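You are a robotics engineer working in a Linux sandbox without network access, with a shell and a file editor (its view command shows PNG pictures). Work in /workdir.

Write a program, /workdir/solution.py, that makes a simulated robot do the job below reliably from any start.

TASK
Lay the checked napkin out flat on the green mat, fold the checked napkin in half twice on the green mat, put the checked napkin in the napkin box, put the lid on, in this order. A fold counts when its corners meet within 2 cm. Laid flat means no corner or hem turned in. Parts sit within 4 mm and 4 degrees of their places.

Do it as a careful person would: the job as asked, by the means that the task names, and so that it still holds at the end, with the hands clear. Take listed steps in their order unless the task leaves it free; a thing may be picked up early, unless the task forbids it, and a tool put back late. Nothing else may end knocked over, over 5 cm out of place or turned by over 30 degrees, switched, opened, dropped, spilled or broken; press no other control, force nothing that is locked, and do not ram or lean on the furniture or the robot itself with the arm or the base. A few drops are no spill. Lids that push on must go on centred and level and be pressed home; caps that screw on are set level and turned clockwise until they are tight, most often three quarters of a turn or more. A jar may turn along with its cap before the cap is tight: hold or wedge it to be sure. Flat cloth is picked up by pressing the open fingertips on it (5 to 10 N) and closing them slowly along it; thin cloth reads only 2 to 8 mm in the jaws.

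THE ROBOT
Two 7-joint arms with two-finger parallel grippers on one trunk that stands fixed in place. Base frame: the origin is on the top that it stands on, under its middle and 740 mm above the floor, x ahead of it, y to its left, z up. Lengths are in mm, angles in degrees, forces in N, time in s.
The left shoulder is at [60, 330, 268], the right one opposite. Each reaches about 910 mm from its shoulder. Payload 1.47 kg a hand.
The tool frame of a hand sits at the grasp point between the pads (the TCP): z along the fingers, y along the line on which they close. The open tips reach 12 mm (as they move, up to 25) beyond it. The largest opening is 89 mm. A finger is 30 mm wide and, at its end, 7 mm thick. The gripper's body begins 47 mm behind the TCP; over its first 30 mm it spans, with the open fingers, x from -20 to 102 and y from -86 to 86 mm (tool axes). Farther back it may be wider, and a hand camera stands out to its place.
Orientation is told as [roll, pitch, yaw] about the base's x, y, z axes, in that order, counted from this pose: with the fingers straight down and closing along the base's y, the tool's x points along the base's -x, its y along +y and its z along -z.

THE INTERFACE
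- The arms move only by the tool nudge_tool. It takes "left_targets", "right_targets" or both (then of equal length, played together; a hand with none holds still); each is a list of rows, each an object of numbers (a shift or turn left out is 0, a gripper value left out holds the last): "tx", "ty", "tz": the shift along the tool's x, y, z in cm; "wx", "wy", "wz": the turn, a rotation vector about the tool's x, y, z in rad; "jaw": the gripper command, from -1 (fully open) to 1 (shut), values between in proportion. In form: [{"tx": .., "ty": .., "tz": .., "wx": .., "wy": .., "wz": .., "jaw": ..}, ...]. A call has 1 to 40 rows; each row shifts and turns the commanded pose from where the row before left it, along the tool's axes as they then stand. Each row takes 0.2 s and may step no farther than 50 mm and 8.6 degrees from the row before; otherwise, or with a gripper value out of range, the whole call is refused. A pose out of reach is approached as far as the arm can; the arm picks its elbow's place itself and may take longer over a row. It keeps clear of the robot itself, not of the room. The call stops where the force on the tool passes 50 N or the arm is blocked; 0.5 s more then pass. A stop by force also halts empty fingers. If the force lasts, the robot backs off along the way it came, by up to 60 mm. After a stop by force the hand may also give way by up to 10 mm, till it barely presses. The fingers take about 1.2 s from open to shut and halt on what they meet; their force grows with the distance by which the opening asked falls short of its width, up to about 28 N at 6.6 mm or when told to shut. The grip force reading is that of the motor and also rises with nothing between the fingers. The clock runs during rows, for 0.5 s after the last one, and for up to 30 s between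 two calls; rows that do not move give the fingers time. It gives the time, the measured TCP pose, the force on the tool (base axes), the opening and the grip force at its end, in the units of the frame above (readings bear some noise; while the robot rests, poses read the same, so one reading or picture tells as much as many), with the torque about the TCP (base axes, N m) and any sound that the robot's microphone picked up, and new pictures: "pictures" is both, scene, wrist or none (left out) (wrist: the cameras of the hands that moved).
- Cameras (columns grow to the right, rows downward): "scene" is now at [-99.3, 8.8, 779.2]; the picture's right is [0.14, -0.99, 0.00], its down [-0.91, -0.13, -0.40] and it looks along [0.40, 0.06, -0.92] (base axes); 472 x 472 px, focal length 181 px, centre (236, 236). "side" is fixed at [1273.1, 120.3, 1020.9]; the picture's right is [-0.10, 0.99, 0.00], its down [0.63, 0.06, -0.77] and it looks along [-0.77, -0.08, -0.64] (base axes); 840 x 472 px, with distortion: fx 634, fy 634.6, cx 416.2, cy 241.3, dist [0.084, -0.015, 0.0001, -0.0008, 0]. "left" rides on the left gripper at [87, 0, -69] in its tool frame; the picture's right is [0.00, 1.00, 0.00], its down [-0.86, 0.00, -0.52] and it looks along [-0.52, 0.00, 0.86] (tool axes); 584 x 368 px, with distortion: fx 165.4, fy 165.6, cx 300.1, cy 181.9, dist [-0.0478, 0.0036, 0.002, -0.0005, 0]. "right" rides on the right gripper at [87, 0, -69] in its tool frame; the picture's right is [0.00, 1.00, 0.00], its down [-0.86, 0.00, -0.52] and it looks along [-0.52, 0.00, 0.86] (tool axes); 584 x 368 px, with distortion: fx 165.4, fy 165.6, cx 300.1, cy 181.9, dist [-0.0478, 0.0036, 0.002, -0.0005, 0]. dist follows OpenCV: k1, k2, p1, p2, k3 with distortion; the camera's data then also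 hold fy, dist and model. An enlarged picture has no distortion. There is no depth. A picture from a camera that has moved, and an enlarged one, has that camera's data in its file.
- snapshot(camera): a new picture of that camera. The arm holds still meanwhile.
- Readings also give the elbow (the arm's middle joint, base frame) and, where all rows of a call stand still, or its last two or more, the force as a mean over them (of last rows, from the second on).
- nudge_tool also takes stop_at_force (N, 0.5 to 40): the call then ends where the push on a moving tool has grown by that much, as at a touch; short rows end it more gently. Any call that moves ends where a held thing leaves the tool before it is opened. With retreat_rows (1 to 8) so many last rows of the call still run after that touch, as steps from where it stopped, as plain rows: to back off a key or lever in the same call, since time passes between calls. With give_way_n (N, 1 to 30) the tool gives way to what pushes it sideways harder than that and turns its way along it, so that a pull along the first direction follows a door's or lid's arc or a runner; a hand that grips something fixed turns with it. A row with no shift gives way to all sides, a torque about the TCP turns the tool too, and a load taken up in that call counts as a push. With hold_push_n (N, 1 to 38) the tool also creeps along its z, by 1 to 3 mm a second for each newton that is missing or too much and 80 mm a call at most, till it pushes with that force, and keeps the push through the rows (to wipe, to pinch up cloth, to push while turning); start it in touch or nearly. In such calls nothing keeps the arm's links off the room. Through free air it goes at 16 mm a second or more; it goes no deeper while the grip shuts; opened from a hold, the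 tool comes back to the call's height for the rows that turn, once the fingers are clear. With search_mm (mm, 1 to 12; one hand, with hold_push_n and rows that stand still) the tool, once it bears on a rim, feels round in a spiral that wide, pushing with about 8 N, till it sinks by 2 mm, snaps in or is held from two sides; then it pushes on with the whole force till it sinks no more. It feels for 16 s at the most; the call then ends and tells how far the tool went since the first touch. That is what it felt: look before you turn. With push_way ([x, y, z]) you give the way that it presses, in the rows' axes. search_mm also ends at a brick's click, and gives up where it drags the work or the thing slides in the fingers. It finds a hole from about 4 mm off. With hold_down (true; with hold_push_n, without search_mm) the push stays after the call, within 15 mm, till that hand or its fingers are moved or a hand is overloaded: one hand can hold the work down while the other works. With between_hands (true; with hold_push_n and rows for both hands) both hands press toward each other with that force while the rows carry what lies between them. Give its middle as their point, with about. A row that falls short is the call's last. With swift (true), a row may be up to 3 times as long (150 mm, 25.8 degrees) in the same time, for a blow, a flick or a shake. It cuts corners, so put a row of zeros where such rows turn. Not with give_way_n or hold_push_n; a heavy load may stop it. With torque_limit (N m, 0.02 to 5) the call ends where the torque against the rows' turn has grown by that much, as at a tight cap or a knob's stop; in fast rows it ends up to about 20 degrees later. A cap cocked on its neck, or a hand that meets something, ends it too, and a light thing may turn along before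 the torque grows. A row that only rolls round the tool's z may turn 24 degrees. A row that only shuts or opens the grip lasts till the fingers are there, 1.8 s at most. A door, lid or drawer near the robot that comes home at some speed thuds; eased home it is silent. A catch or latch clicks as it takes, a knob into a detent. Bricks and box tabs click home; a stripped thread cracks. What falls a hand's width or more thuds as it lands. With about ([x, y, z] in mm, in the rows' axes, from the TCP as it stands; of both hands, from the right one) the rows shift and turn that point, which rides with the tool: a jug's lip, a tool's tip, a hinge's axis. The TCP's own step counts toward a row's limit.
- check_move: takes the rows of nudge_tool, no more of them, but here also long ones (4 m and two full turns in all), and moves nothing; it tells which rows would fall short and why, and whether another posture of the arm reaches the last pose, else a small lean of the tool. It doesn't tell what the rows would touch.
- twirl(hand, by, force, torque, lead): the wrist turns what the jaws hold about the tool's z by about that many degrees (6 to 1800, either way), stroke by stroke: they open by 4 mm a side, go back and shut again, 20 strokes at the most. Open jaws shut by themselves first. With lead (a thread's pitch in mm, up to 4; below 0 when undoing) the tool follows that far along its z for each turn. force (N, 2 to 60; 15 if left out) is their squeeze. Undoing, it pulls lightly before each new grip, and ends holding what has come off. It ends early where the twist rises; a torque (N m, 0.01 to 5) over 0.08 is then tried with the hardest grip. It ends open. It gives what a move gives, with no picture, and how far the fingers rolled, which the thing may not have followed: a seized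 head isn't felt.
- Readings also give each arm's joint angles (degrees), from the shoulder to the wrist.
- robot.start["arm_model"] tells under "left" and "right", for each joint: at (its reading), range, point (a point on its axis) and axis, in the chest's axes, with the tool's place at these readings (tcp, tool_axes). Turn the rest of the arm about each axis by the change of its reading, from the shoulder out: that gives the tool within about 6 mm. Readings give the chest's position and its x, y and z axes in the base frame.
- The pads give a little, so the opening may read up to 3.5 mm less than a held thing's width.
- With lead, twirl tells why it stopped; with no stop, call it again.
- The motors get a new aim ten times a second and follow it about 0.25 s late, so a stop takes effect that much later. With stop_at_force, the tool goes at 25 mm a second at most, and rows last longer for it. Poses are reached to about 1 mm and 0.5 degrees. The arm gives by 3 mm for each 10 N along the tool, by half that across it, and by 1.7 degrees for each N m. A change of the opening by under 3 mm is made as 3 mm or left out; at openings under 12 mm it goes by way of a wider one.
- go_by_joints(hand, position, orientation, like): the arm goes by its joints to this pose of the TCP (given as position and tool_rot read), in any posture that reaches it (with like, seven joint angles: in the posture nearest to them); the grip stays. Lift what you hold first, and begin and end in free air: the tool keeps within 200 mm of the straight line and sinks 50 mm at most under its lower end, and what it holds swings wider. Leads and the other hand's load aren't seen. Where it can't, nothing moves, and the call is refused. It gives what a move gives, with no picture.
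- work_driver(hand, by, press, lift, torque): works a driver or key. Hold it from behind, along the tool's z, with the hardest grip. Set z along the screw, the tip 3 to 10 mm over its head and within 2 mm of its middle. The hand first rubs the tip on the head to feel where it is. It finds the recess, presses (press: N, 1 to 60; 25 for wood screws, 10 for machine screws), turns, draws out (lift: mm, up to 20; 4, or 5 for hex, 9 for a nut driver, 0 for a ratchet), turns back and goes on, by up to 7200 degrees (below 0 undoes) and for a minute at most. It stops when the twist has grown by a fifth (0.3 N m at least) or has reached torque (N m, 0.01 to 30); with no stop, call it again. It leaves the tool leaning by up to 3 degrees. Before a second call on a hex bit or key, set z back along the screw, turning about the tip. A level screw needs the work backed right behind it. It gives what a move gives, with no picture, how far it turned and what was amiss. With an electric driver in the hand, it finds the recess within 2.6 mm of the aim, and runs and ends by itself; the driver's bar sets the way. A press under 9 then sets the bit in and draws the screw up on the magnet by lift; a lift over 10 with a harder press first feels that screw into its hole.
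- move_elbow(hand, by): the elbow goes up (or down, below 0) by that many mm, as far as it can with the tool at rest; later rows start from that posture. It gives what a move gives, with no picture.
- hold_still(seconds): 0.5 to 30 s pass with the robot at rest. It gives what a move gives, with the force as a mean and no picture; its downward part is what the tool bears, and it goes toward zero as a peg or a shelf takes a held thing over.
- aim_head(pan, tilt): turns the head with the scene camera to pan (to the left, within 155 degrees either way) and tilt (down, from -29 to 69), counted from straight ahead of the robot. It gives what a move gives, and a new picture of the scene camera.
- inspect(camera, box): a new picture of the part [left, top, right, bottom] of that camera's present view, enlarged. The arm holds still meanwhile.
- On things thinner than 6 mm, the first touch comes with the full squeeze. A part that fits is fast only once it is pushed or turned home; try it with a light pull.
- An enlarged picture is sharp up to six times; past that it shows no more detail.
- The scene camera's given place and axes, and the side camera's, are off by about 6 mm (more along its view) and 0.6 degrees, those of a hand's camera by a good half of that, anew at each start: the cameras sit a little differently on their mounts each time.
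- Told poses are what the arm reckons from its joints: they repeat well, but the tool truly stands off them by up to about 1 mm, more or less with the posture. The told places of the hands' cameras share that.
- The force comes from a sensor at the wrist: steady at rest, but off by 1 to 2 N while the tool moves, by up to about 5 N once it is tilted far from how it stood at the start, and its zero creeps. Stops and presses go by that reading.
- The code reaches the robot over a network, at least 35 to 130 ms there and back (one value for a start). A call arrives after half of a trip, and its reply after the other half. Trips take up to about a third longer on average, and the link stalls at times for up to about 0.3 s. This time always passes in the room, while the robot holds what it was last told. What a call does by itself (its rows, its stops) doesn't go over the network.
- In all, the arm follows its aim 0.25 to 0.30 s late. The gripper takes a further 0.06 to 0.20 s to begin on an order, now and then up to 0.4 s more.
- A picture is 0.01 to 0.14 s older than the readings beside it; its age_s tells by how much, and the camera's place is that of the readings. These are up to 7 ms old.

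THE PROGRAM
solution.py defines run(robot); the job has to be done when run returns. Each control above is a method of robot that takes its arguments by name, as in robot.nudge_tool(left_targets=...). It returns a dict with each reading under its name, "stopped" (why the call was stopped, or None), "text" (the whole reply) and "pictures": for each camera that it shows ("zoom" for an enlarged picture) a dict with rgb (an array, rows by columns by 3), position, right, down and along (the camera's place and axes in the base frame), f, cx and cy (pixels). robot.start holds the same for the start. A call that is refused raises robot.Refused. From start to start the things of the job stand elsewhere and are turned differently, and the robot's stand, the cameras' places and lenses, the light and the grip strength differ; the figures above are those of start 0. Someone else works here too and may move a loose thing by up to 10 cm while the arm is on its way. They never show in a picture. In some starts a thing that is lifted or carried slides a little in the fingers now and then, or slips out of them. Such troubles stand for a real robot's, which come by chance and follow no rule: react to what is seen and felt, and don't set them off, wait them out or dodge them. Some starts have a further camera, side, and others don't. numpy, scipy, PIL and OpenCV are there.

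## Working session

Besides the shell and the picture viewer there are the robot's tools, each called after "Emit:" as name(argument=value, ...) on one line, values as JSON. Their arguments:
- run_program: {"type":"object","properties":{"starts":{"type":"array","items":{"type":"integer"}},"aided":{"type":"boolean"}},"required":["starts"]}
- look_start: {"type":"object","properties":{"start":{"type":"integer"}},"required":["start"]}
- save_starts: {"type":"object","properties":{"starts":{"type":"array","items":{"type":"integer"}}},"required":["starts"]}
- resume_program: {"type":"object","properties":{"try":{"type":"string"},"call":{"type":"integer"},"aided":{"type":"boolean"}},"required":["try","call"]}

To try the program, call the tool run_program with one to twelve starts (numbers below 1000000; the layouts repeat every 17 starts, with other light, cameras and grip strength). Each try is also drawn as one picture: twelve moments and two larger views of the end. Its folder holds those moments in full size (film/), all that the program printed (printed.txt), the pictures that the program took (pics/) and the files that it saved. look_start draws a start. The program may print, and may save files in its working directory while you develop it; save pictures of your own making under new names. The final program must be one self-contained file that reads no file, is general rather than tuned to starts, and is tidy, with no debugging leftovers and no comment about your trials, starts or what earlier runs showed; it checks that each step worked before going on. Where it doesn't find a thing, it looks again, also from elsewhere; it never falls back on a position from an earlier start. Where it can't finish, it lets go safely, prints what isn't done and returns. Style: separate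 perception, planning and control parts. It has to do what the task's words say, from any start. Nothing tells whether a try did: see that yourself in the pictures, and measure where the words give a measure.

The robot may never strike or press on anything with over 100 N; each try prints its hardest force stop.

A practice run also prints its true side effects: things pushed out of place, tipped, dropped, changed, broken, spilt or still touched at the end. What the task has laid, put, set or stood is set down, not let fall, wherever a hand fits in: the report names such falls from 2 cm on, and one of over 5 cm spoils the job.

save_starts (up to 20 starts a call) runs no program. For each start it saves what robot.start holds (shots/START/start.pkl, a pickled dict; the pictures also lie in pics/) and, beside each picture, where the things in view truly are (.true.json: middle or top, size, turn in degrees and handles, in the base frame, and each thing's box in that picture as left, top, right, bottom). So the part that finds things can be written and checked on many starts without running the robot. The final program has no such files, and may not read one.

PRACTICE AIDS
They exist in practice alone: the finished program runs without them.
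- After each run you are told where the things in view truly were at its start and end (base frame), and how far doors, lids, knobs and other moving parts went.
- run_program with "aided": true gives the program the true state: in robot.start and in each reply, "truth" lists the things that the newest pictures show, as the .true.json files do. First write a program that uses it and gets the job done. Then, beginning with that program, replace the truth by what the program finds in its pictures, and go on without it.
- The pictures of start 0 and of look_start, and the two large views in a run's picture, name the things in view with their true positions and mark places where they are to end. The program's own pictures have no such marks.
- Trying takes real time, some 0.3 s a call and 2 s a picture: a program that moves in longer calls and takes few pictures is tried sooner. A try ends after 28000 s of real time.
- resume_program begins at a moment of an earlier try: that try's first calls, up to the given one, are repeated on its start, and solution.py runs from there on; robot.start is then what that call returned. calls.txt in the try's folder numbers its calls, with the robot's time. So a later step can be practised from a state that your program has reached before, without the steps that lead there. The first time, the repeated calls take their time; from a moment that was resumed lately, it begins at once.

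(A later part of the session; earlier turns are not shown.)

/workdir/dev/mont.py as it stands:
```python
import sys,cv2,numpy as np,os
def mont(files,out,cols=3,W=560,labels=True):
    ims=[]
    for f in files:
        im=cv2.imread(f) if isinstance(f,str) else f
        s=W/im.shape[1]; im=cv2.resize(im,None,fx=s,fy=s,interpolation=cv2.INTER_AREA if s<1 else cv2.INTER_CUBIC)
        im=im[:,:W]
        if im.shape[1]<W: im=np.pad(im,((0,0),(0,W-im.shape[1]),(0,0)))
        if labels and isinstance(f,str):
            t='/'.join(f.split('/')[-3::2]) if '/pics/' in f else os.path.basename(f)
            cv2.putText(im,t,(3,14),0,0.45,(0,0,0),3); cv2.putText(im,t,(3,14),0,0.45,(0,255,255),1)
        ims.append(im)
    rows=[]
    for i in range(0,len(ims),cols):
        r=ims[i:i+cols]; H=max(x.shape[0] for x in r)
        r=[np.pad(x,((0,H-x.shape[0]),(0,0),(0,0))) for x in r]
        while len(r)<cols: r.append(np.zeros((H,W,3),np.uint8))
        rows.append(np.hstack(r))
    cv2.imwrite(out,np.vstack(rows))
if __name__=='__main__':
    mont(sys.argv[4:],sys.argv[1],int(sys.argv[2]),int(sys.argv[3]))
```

View /workdir/v/m5.png

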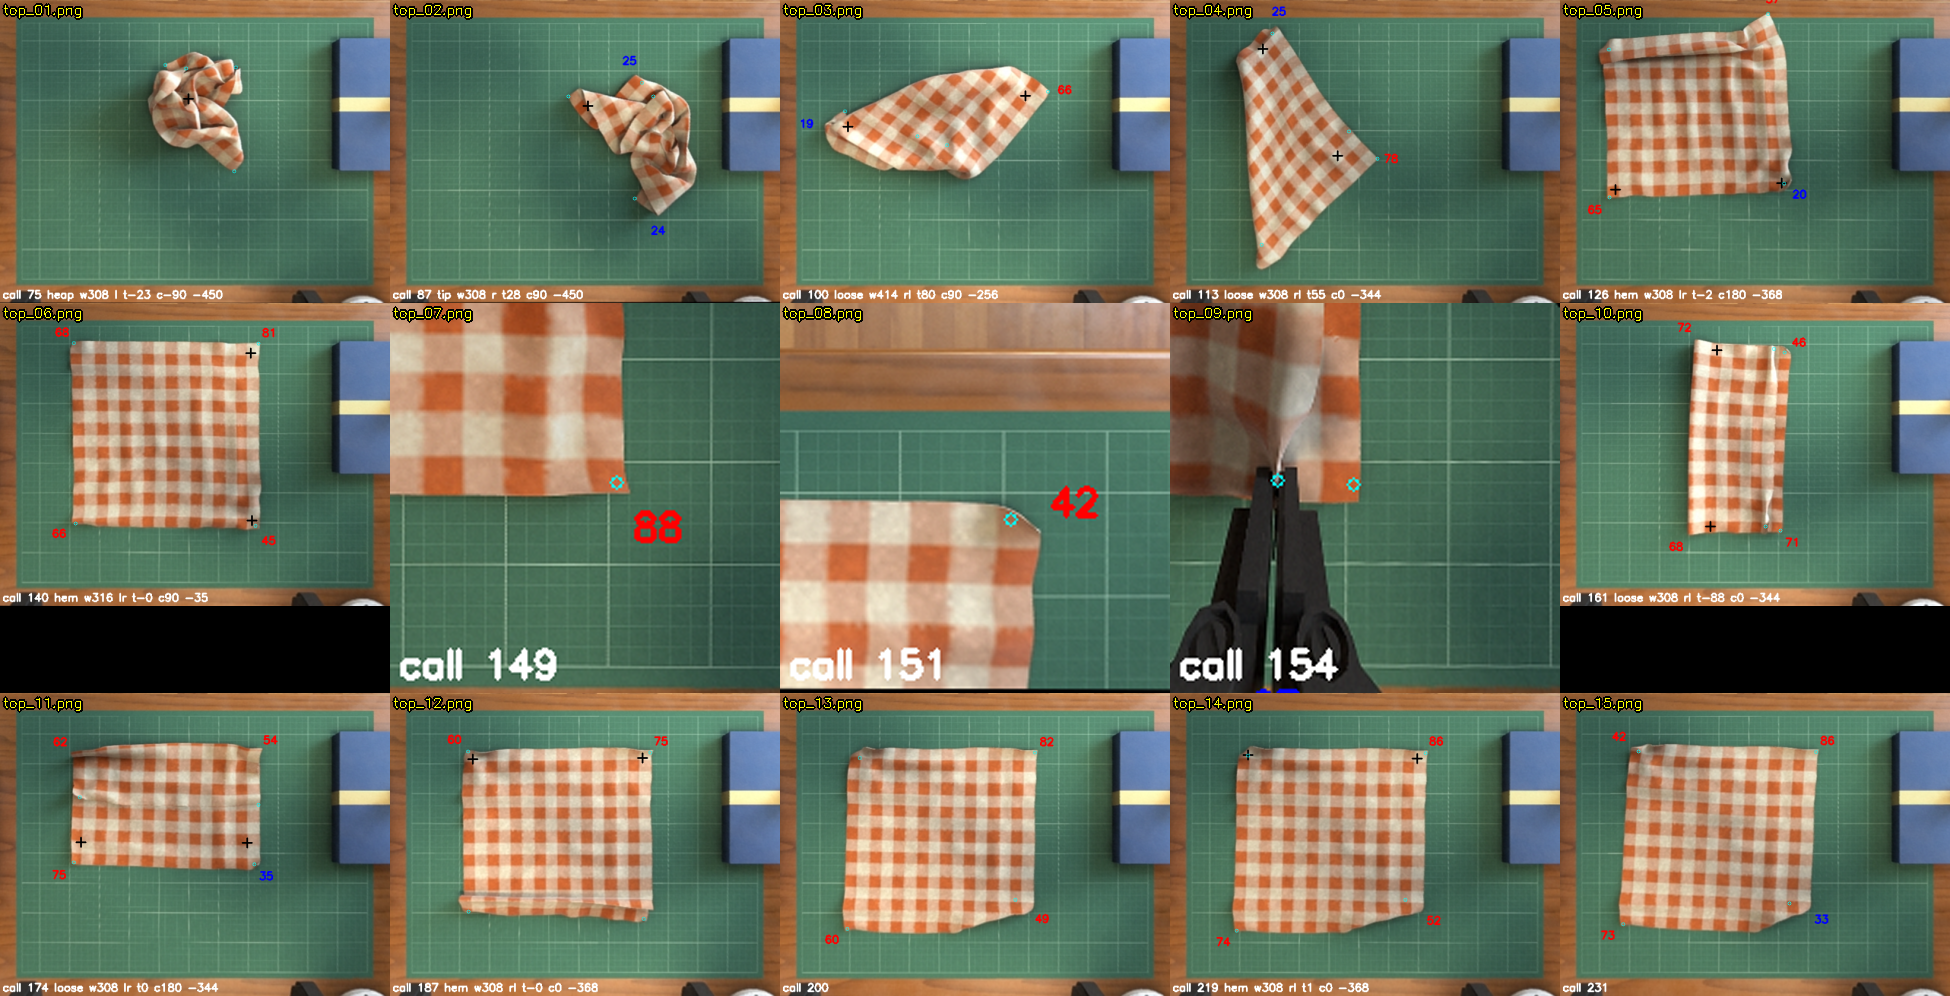

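View /workdir/v/m8.png

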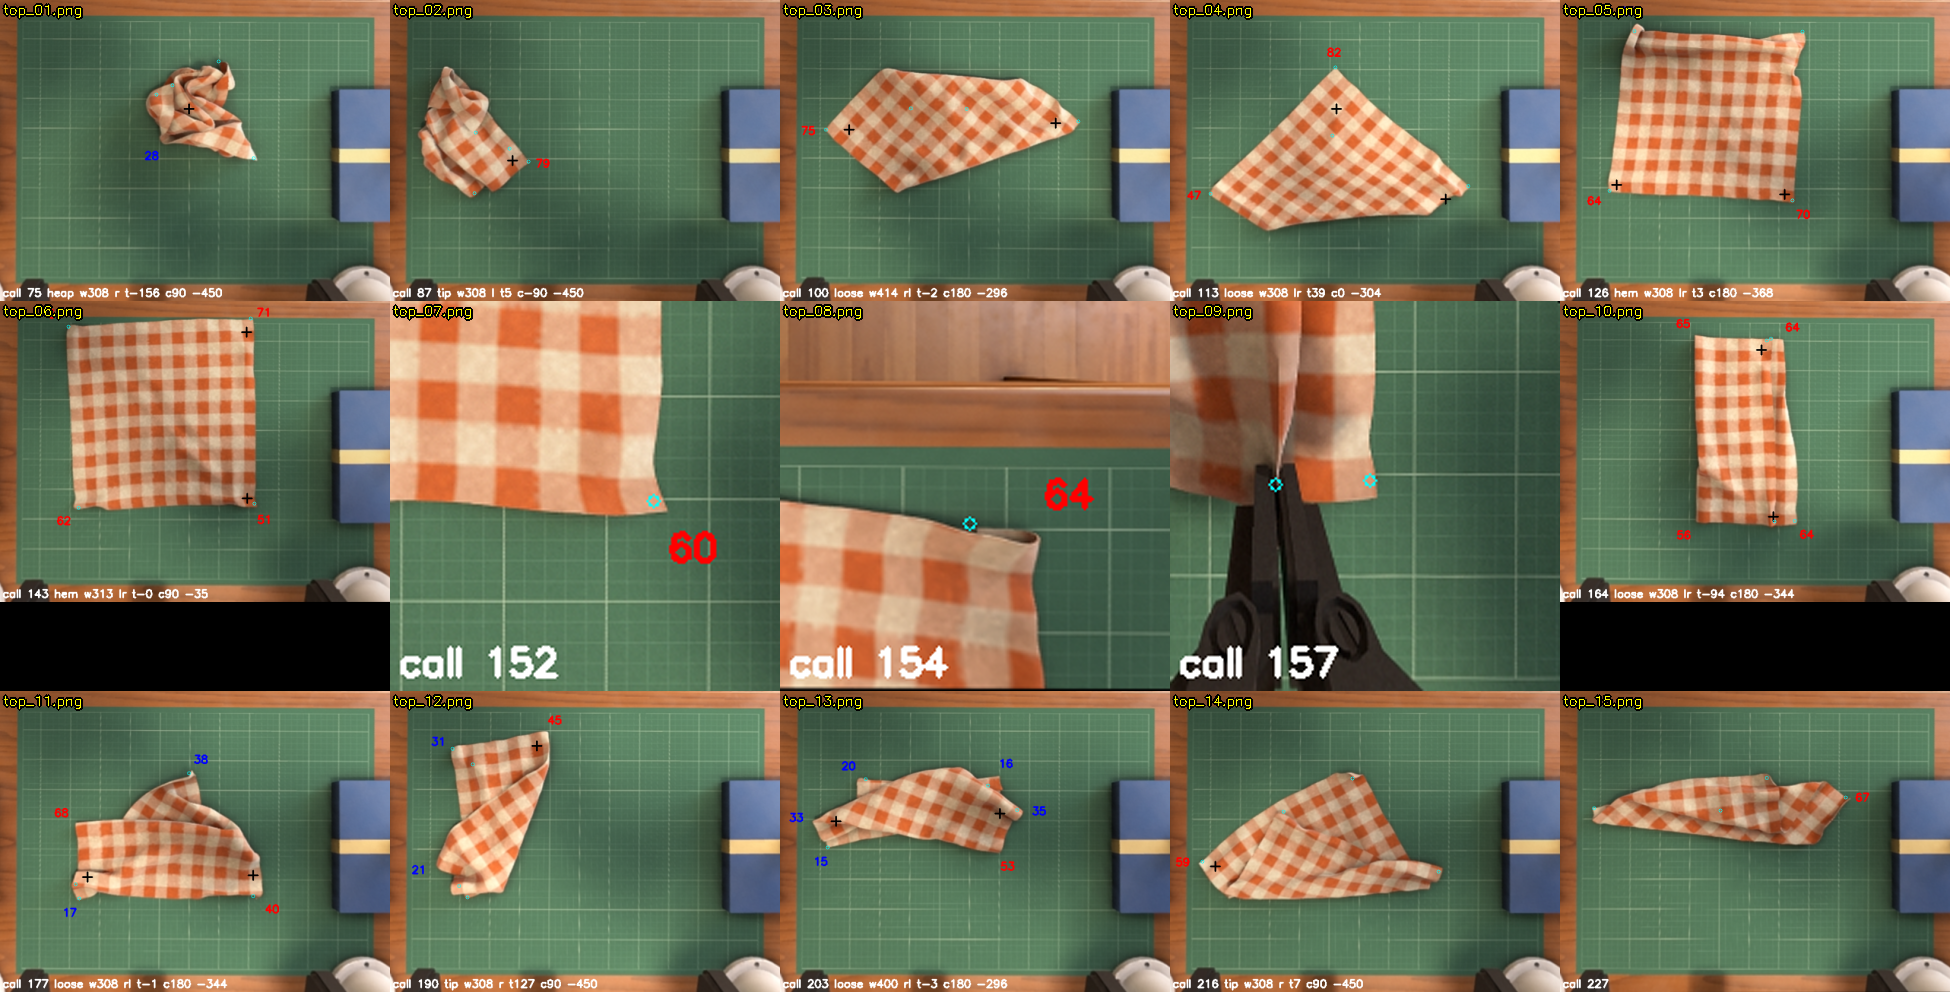

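View /workdir/v/m12.png

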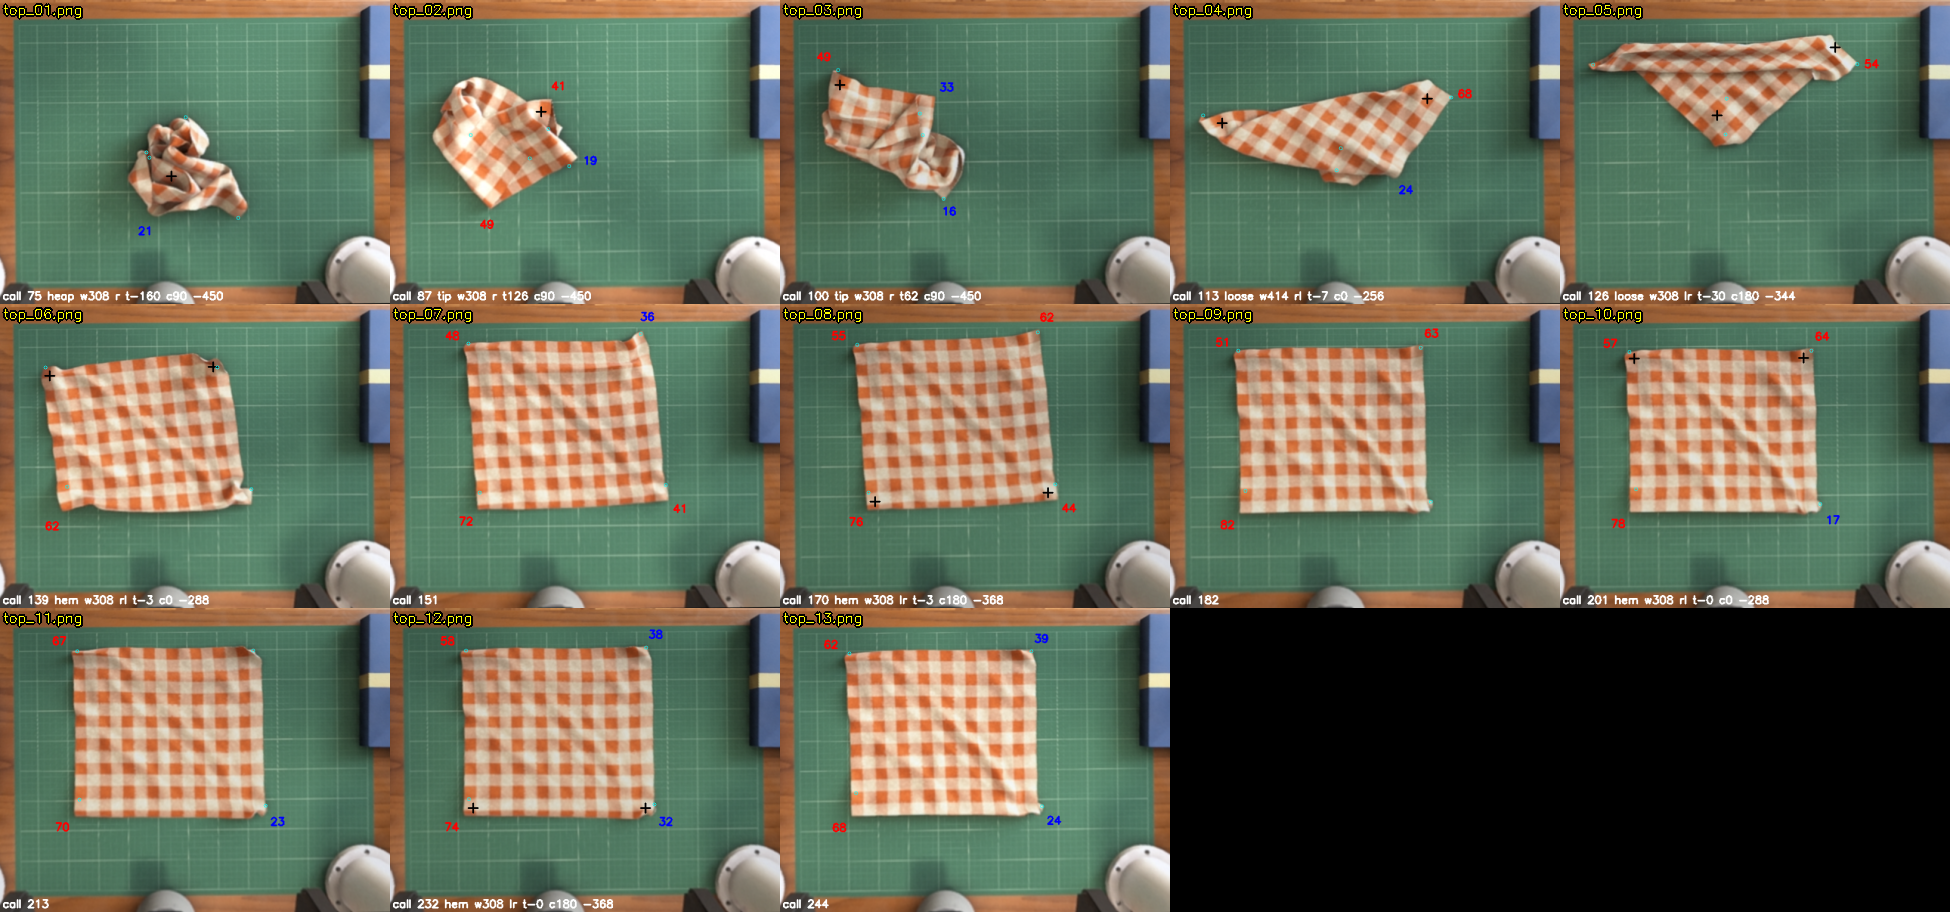

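```bash
cd /workdir; ls runs/027_start3/peek* runs/027_start9/peek*; python3 dev/mont.py v/m.png 6 320 runs/027_start3/peek* runs/027_start9/peek*; ls runs | head -80 | tr '\n' ' '; ls dev
```

```text
runs/027_start3/peek_0180_landed_l.png
runs/027_start3/peek_0181_landed_r.png
runs/027_start3/peek_0183_released_l.png
runs/027_start3/peek_0184_released_r.png
runs/027_start3/peek_0191_swept_l.png
runs/027_start3/peek_0192_swept_r.png
runs/027_start3/peek_0217_landed_l.png
runs/027_start3/peek_0218_landed_r.png
runs/027_start3/peek_0220_released_l.png
runs/027_start3/peek_0221_released_r.png
runs/027_start3/peek_0227_swept_l.png
runs/027_start3/peek_0228_swept_r.png
runs/027_start9/peek_0246_landed_l.png
runs/027_start9/peek_0247_landed_r.png
runs/027_start9/peek_0249_released_l.png
runs/027_start9/peek_0250_released_r.png
runs/027_start9/peek_0257_swept_l.png
runs/027_start9/peek_0258_swept_r.png
002_start7 003_start3 003_start6 003_start7 003_start9 004_start0 004_start12 004_start14 004_start15 004_start3 004_start6 004_start7 004_start9 005_start0 005_start14 005_start15 005_start3 005_start4 005_start7 006_start3 007_start3 008_start3 009_start7 010_start3 011_start3 012_start3 013_start3 014_start3 015_start3 016_start3 017_start3 018_start3 019_start3 020_start0 020_start14 020_start15 020_start3 020_start4 020_start7 021_start0 021_start12 021_start14 021_start15 021_start3 021_start4 021_start7 021_start9 022_start0 022_start12 022_start14 022_start15 022_start3 022_start4 022_start7 022_start9 023_start3 024_start0 025_start0 026_start0 027_start0 027_start1 027_start12 027_start14 027_start15 027_start2 027_start3 027_start4 027_start5 027_start7 027_start8 027_start9 base.py
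build.py
cam.py
ctl0.py
e1.py
e2.py
e27.py
e28.py
ed.py
hook.py
last.sh
lg.sh
lib.py
mont.py
pinches.py
sum.sh
t1.py
t2.py
t27.py
t3.py
t4.py
t5.py
t6.py
x23.py
x25.py
```

View /workdir/v/m.png

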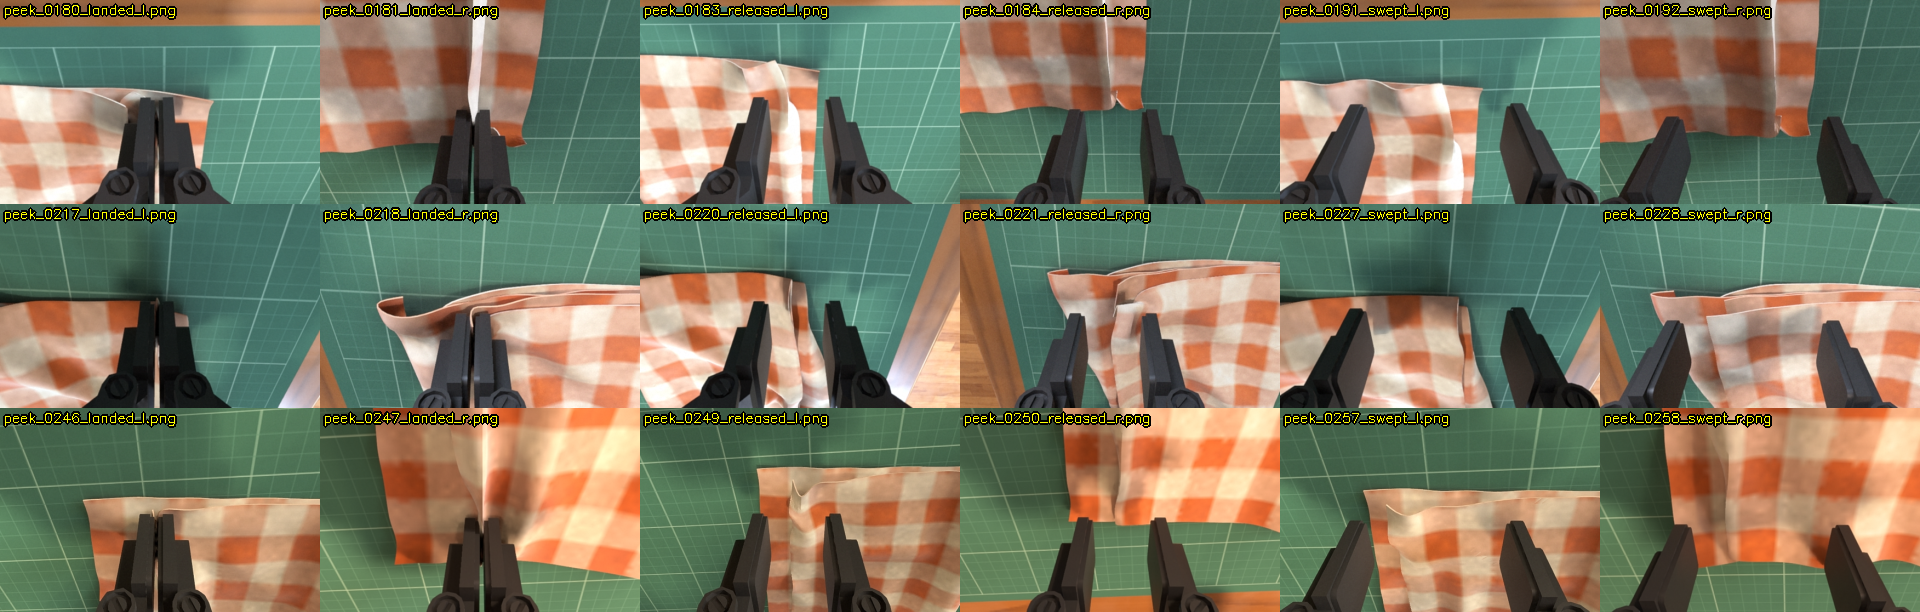

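View /workdir/v/m3.png

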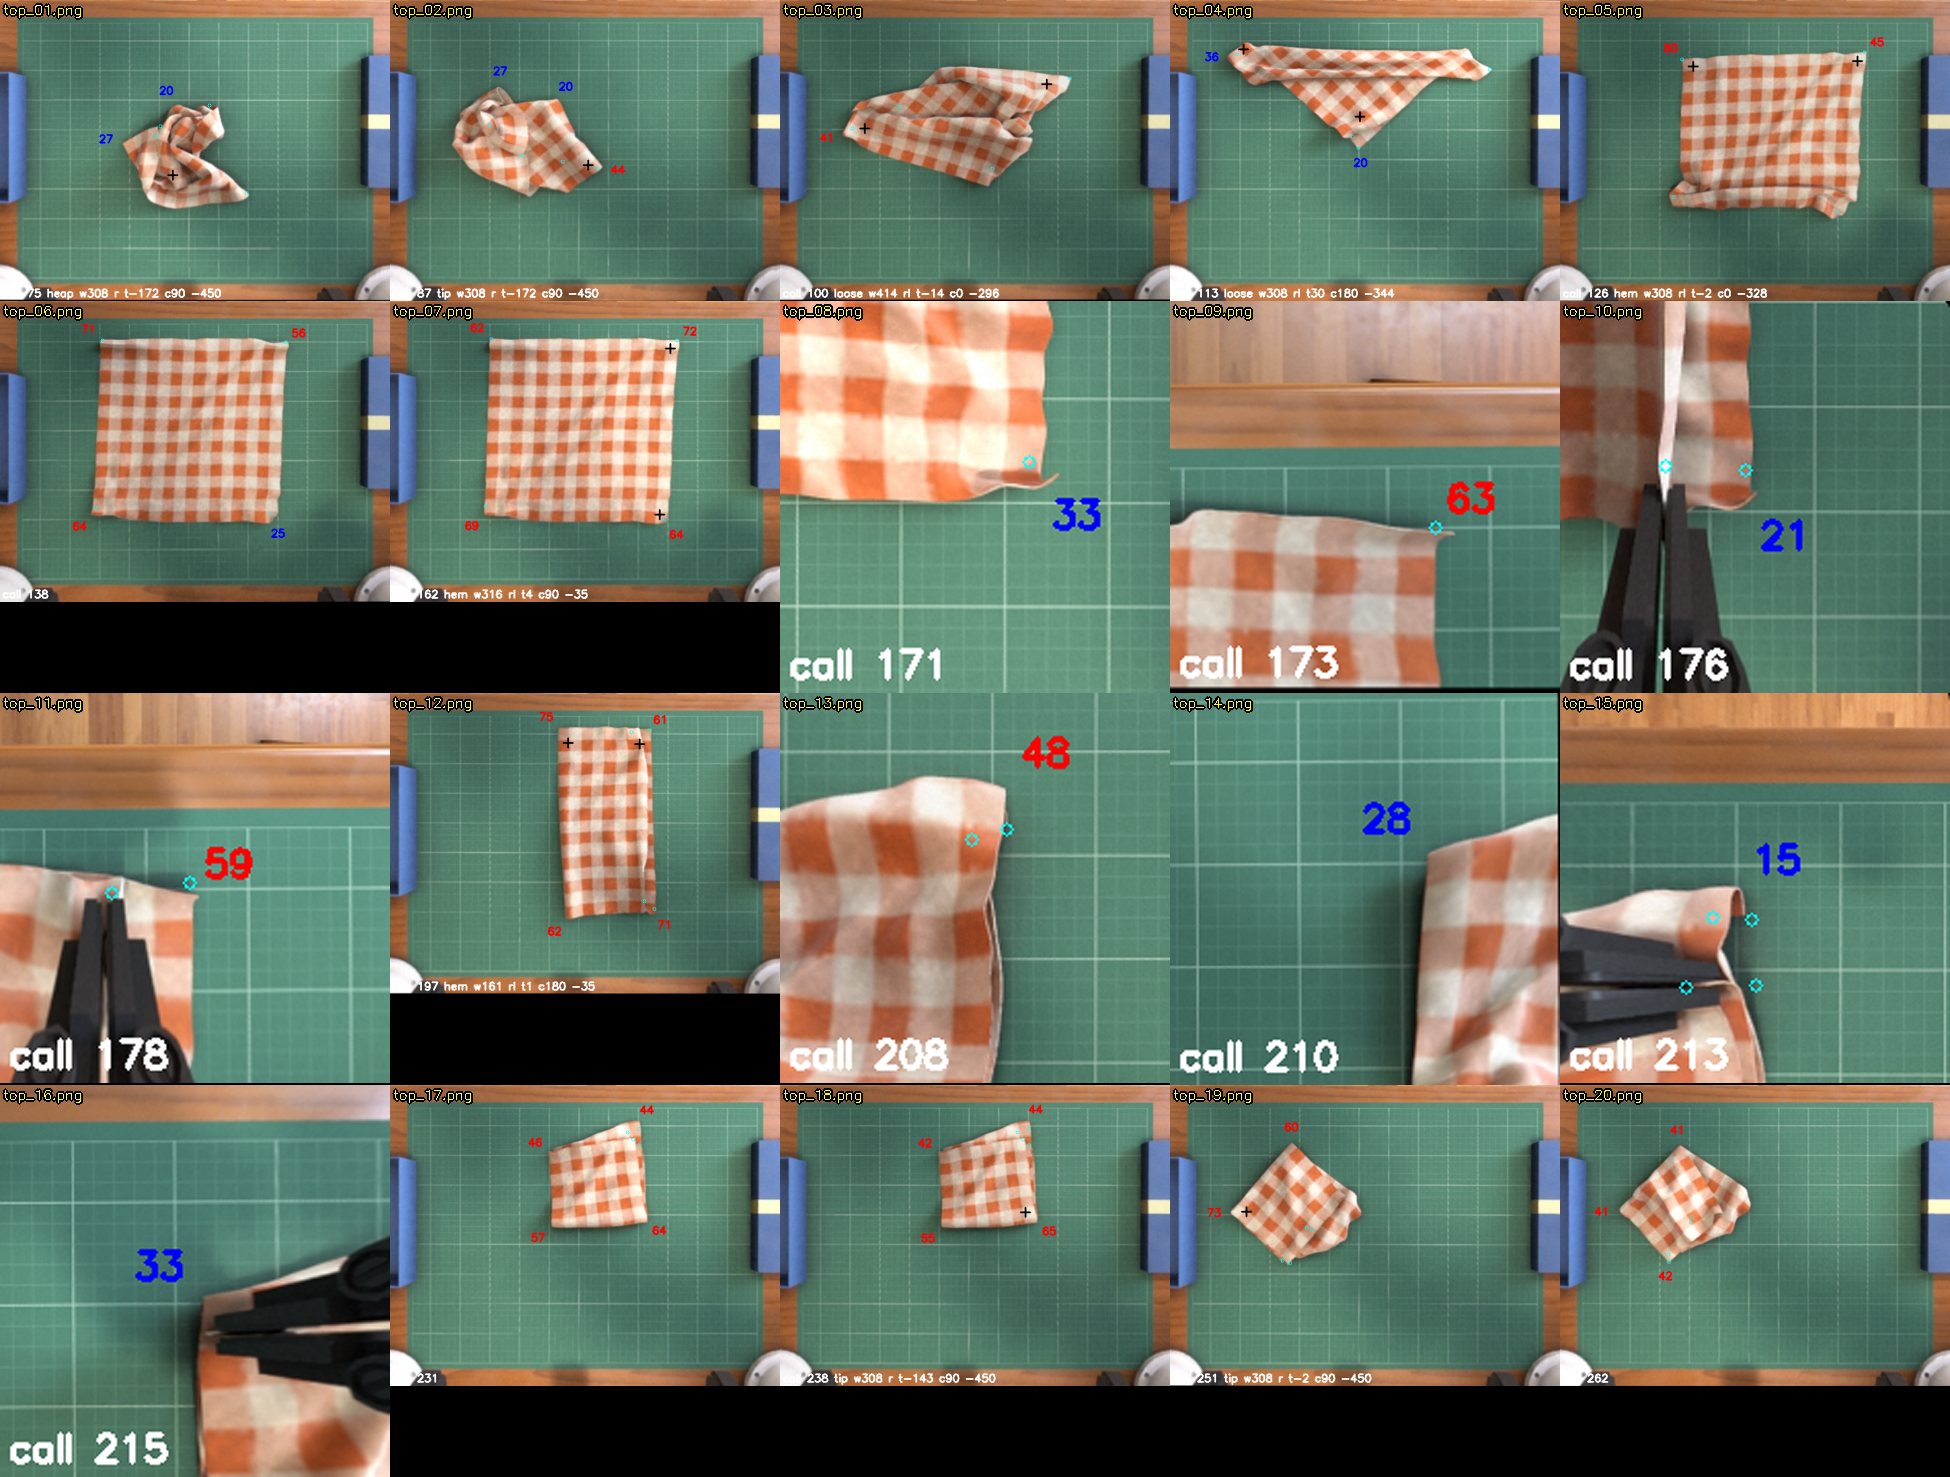

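```bash
cd /workdir; for r in 006_start3 007_start3 008_start3 009_start7 010_start3 011_start3 012_start3 013_start3 014_start3 015_start3 016_start3 017_start3 018_start3 019_start3 023_start3; do echo "== $r"; awk '/^def experiment/{f=1} f' runs/$r/solution.py | grep -v "^$" | head -14 | cut -c1-170; grep "TRUE napkin" runs/$r/log.txt | tail -1 | cut -c1-160; done 2>&1 | head -230
```

```text
== 006_start3
== 007_start3
== 008_start3
== 009_start7
== 010_start3
== 011_start3
== 012_start3
== 013_start3
== 014_start3
== 015_start3
== 016_start3
== 017_start3
== 018_start3
== 019_start3
== 023_start3
def experiment(robot):
    job = Job(robot)
    if robot.start['clock'] < 230:
        DEV.restore(job, '022_start3'); exp_scoop(job)
    else:
        DEV.restore(job, '022_start0'); exp_ear(job)
  TRUE napkin [[497, 92, 14], [189, 103, 6], [182, 112, 8], [489, 96, 4]] open 0.48 top 18.0 d [308, 12, 307, 13, 316, 300]
```

```bash
cd /workdir; for r in 006_start3 007_start3 008_start3 009_start7 010_start3 011_start3 012_start3 013_start3 014_start3 015_start3 016_start3 017_start3 018_start3 019_start3; do echo "== $r $(ls runs/$r | tr '\n' ' ' | cut -c1-120)"; done; ls; ls v | head -40; tail -30 runs/012_start3/printed.txt | cut -c1-200
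```

```text
== 006_start3 calls.txt film film.png log.txt pics printed.txt solution.py top_0.png top_1.png top_2.png 
== 007_start3 calls.txt film film.png log.txt pics printed.txt solution.py top_flat.png top_fold.png 
== 008_start3 calls.txt film film.png log.txt pics printed.txt solution.py top_fold.png top_iron.png 
== 009_start7 calls.txt film film.png log.txt pics printed.txt solution.py 
== 010_start3 calls.txt film film.png log.txt pics printed.txt solution.py top_fold1.png top_fold2.png 
== 011_start3 calls.txt film film.png log.txt pics printed.txt solution.py top_f.png 
== 012_start3 calls.txt film film.png log.txt pics printed.txt solution.py top_fold1.png top_fold2.png 
== 013_start3 calls.txt film film.png log.txt pics printed.txt solution.py top_fold1.png top_fold2.png 
== 014_start3 calls.txt film film.png log.txt pics printed.txt solution.py top_x.png 
== 015_start3 calls.txt film film.png log.txt pics printed.txt solution.py top_x.png 
== 016_start3 calls.txt film film.png log.txt pics printed.txt solution.py top_x.png 
== 017_start3 calls.txt film film.png log.txt pics printed.txt solution.py top_fold1.png top_fold2.png 
== 018_start3 calls.txt film film.png log.txt pics printed.txt solution.py top_x.png 
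== 019_start3 calls.txt film film.png log.txt pics printed.txt solution.py top_fold1.png top_fold2.png top_moved.png 
dev
pics
runs
shots
solution.py
src
src_022
start0
v
m.png
m0.png
m1.png
m12.png
m14.png
m15.png
m2.png
m3.png
m4.png
m5.png
m7.png
m8.png
m9.png
n.png
side0.png
side1.png
side2.png
```

```bash
cd /workdir; for r in 007_start3 008_start3 010_start3 012_start3 013_start3 017_start3 019_start3; do echo "== $r"; awk '/^def run/{f=1} f' runs/$r/solution.py | grep -v "^$" | head -40 | cut -c1-200; grep -i "true\|own" runs/$r/log.txt | grep -i napkin | tail -3 | cut -c1-160; done 2>&1 | head -220
```

```text
== 007_start3
def run(robot):
    b=reboot(robot); W=b.W; C=b.corners(); m=np.array(b.mat[:2]); M=np.array([m[0],W[1]])
    def grab(near,o,inn):
        (L,R),T=ends(C,near); sg=1 if near else -1
        e=unit(L-R); n=np.array([e[1],-e[0]])*sg
        gl=L-e*17+n*inn; gr=R+e*17+n*inn
        yl=b.yawfor('left',gl,heading(e),prefer=-130); yr=b.yawfor('right',gr,heading(e),prefer=-230)
        pinch2(b,o,5,(0,),left=(gl,yl),right=(gr,yr)); b.corners(); close_view(b,'right')
        return gl,gr,yl,yr,sg,T,n
    gl,gr,yl,yr,sg,T,n=grab(True,30,11)
    rot=90-heading(gl-gr); yl+=rot; yr+=rot; gap=np.linalg.norm(gl-gr)+2
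    both(b,[pair(b,M+[0,0],160,gap,yl,yr),pair(b,M+[215,0],350,gap,yl,yr)])
    both(b,[pair(b,M+[190,0],320,gap,yl,yr),pair(b,M+[40,0],175,gap,yl,yr),pair(b,M+[-95,0],45,gap,yl,yr),pair(b,M+[-135,0],28,gap,yl,yr),pair(b,M+[-145,0],27,gap,yl,yr)],step=25)
    b.corners(); close_view(b,'right')
    b.go(left=[(b.at('left',dxy=[-3*k,0]),6*k) for k in (2,3,4,5)],right=[(b.at('right',dxy=[-3*k,0]),6*k) for k in (2,3,4,5)])
    close_view(b,'right')
    O,C=survey(b,'flat')
    gl,gr,yl,yr,sg,T,n=grab(False,30,11)
    L=[]; e=unit(T[0]-T[1]); tl=T[0]-e*17-n*5; tr=T[1]+e*17-n*5
    for s,z in [(0.05,50),(0.2,110),(0.5,165),(0.8,110),(0.95,50),(1,29)]:
        L.append((P(gl+(tl-gl)*s,z,yl),P(gr+(tr-gr)*s,z,yr)))
    both(b,L,step=25); b.corners(); close_view(b,'right'); b.view(W)
    b.go(left=[(b.at('left',dxy=n*3*k),6*k) for k in (2,3,4,5)],right=[(b.at('right',dxy=n*3*k),6*k) for k in (2,3,4,5)])
    close_view(b,'right'); b.corners()
    O,C=survey(b,'fold'); b.view(W,400)
== 008_start3
def run(robot):
    b=reboot(robot); W=b.W; C=b.corners(); m=np.array(b.mat[:2]); M=np.array([m[0],W[1]])
    def shots():
        b.go(left=b.at('left',z=90),right=b.at('right',z=90)); b.look('left',[240,90,360,200]); b.look('right',[240,90,360,200]); return b.corners()
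    # sideways sweep with both hands pulling apart along the far hem
    (L,R),_=ends(C,False)
    gl=L+[-15,-65]; gr=R+[-15,65]
    b.go(left=(P(gl,90,-180),0),right=(P(gr,90,-180),0)); shots()
    b.go(left=P(gl,26.5,-180),right=P(gr,26.5,-180))
    b.go(left=[None]*2,right=[None]*2,kw=dict(hold_push_n=2),tag='press')
    b.go(left=b.at('left',dxy=[0,75]),right=b.at('right',dxy=[0,-75]),step=8,kw=dict(hold_push_n=2),tag='wipe')
    C=shots()
    O,C=survey(b,'iron')
    def grab(near,o,inn):
        (L,R),T=ends(C,near); sg=1 if near else -1
        e=unit(L-R); n=np.array([e[1],-e[0]])*sg
        gl=L-e*15+n*inn; gr=R+e*15+n*inn
        yl=b.yawfor('left',gl,heading(e),prefer=-130); yr=b.yawfor('right',gr,heading(e),prefer=-230)
        pinch2(b,o,5,(0,),left=(gl,yl),right=(gr,yr)); b.corners(); close_view(b,'left'); close_view(b,'right')
        return gl,gr,yl,yr,sg,T,n
    gl,gr,yl,yr,sg,T,n=grab(True,30,6)
    L=[]; e=unit(T[0]-T[1]); tl=T[0]-e*15-n*10; tr=T[1]+e*15-n*10
    for s,z in [(0.05,50),(0.2,110),(0.5,165),(0.8,110),(0.95,50),(1,29)]:
        L.append((P(gl+(tl-gl)*s,z,yl),P(gr+(tr-gr)*s,z,yr)))
    both(b,L,step=25); b.corners()
    b.go(left=[(b.at('left',dxy=n*3*k),6*k) for k in (2,3,4,5)],right=[(b.at('right',dxy=n*3*k),6*k) for k in (2,3,4,5)])
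    close_view(b,'left'); close_view(b,'right'); b.corners()
    b.go(left=b.at('left',dxy=n*12,z=28),right=b.at('right',dxy=n*12,z=28),step=4); b.corners()
    b.go(left=[None]*4,right=[None]*4,kw=dict(hold_push_n=5),tag='press')
    close_view(b,'left'); close_view(b,'right'); b.corners(); shots()
    O,C=survey(b,'fold')
== 010_start3
def run(robot):
    b=reboot(robot); C=b.corners()[:,:2]
    # 0 far left, 1 near left, 2 near right, 3 far right
    b.go(left=P([170,150],200,-180),right=P([450,100],200,-180))
    C=fold(b,C[1],C[0],C[2],C[3],-180,-180,tag='1')[:,:2]
    O=outline(b,cv2.imread('top_fold1.png')[:,:,::-1],b.W); yl=np.percentile(O[:,1],85)
    A=np.array([C[2][0],yl]); B=np.array([C[2][0],min(C[1][1],C[2][1])]); A2=np.array([C[3][0],yl]); B2=np.array([C[3][0],min(C[0][1],C[3][1])])
    log(A,B,A2,B2)
    b.go(left=P(A+[0,60],200,-90),right=P(B-[0,60],200,-270))
    C=fold(b,A,B,A2,B2,-90,-270,tag='2',hz=8)
== 012_start3
def run(robot):
    b=reboot(robot); C=b.corners()[:,:2]
    b.go(left=P([200,100],200,-180),right=P([450,0],200,-180))
    A=(C[1]+C[2])/2; B=(C[0]+C[3])/2; e=unit(B-A)
    O,C=midfold(b,A+e*17,B-e*17,-180,-180,np.array([0,1.]),np.array([350,70.]),tag='1')
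    C=C[:,:2]; x=C[:,0].mean(); ys=O[np.abs(O[:,0]-x)<10,1]; A=np.array([x,ys.max()-19]); B=np.array([x,ys.min()+17]); log('NOTE',A,B)
    c=(A+B)/2; A[1]=max(A[1],c[1]+60); B[1]=min(B[1],c[1]-60)
    b.go(left=P(A+[0,120],200,-90),right=P(B-[0,120],200,-270)); b.go(left=P(A,120,-90),right=P(B,120,-270))
    midfold(b,A,B,-90,-270,np.array([1,0.]),np.array([430,c[1]]),tag='2',hz=7)
== 013_start3
def run(robot):
    b=reboot(robot); C=b.corners()[:,:2]
    O,C=zfold(b,C[1],C[0],-180,-180,np.array([350,0.]),[0,1],[2,3],tag='1')
    C=C[:,:2]; A=(C[0]+C[3])/2; ys=O[np.abs(O[:,0]-A[0]+30)<10,1]; B=np.array([A[0],ys.min()]); log('NOTE',A,B)
    zfold(b,A,B,-90,-270,np.array([350,0.]),[0,3],[1,2],tag='2',hz=6)
== 017_start3
def run(robot):
    b=reboot(robot); C=b.corners()[:,:2]
    O,C=zfold(b,C[1],C[0],-180,-180,np.array([350,0.]),[0,1],[2,3],tag='1')
    C=C[:,:2]; A=(C[0]+C[3])/2; ys=O[np.abs(O[:,0]-A[0]+30)<10,1]; B=np.array([A[0],ys.min()]); log('NOTE',A,B)
    O,C=zfold(b,A,B,-90,-270,np.array([350,0.]),[0,3],[1,2],tag='2',hz=8)
    ym=np.percentile(O[:,1],[8,92]); x=np.median(O[(np.abs(O[:,1]-ym.mean())<40)&(O[:,0]<350),0]); n=np.array([1.,0])
    gl,gr,yl,yr=grabedge(b,np.array([x,ym[1]]),np.array([x,ym[0]]),n,-90,-270,bite=28,o=36,f=8,lean=3); mid=(gl+gr)/2; d=(gl-gr)/2
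    def pr_(c,h): return tipP(c+d,h,yl,n,0),tipP(c-d,h,yr,n,0)
    both(b,[pr_(mid+n*30,70),pr_(mid+n*130,170)],step=20); b.corners(); sideview(b,[*(mid+n*130),90],400)
    both(b,[pr_(mid+n*120,135),pr_(mid+n*80,105),pr_(mid+n*0,20),pr_(mid-n*10,9)],step=15); b.corners(); letgo(b,n,0)
    b.go(left=b.at('left',dxy=[40,60]),right=b.at('right',dxy=[40,-60])); survey(b,'moved'); sideview(b,[350,0,0],300)
== 019_start3
def run(robot):
    b=reboot(robot); C=b.corners()[:,:2]
    A=C[2]+[0,154]; B=C[3]+[0,150]; e=unit(B-A)
    b.go(left=P(A,200,-180),right=P(B,200,-180))
    O,C=midfold(b,A+e*19,B-e*17,-180,-180,np.array([0,-1.]),np.array([340,-75.]),tag='1')
    C=C[:,:2]; A=np.array([max(C[0][0],C[3][0]),min(C[0][1],C[3][1])]); ys=O[np.abs(O[:,0]-A[0]+30)<10,1]; B=np.array([A[0],ys.min()]); log('NOTE',A,B)
    O,C=zfold(b,A,B,-90,-270,np.array([350,0.]),[0,3],[1,2],tag='2',hz=8)
    ym=np.percentile(O[:,1],[8,92]); x=np.median(O[(np.abs(O[:,1]-ym.mean())<40)&(O[:,0]<O[:,0].mean()),0]); n=np.array([1.,0])
    gl,gr,yl,yr=grabedge(b,np.array([x,ym[1]]),np.array([x,ym[0]]),n,-90,-270,bite=28,o=36,f=8,lean=6); mid=(gl+gr)/2; d=(gl-gr)/2
    def pr_(c,h): return tipP(c+d,h,yl,n,0),tipP(c-d,h,yr,n,0)
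    both(b,[pr_(mid+n*30,70),pr_(mid+n*130,170)],step=20); b.corners(); sideview(b,[*(mid+n*130),90],400)
    both(b,[pr_(mid+n*120,135),pr_(mid+n*80,105),pr_(mid+n*0,20),pr_(mid-n*10,9)],step=15); b.corners(); letgo(b,n,0)
    b.go(left=b.at('left',dxy=[40,60]),right=b.at('right',dxy=[40,-60])); survey(b,'moved'); sideview(b,[350,0,0],300)
```

```bash
cd /workdir; python3 dev/mont.py v/m.png 5 380 runs/007_start3/top_f*.png runs/008_start3/top_*.png runs/010_start3/top_*.png runs/012_start3/top_*.png runs/013_start3/top_*.png runs/017_start3/top_*.png runs/019_start3/top_*.png
```

```text
(no output)
```

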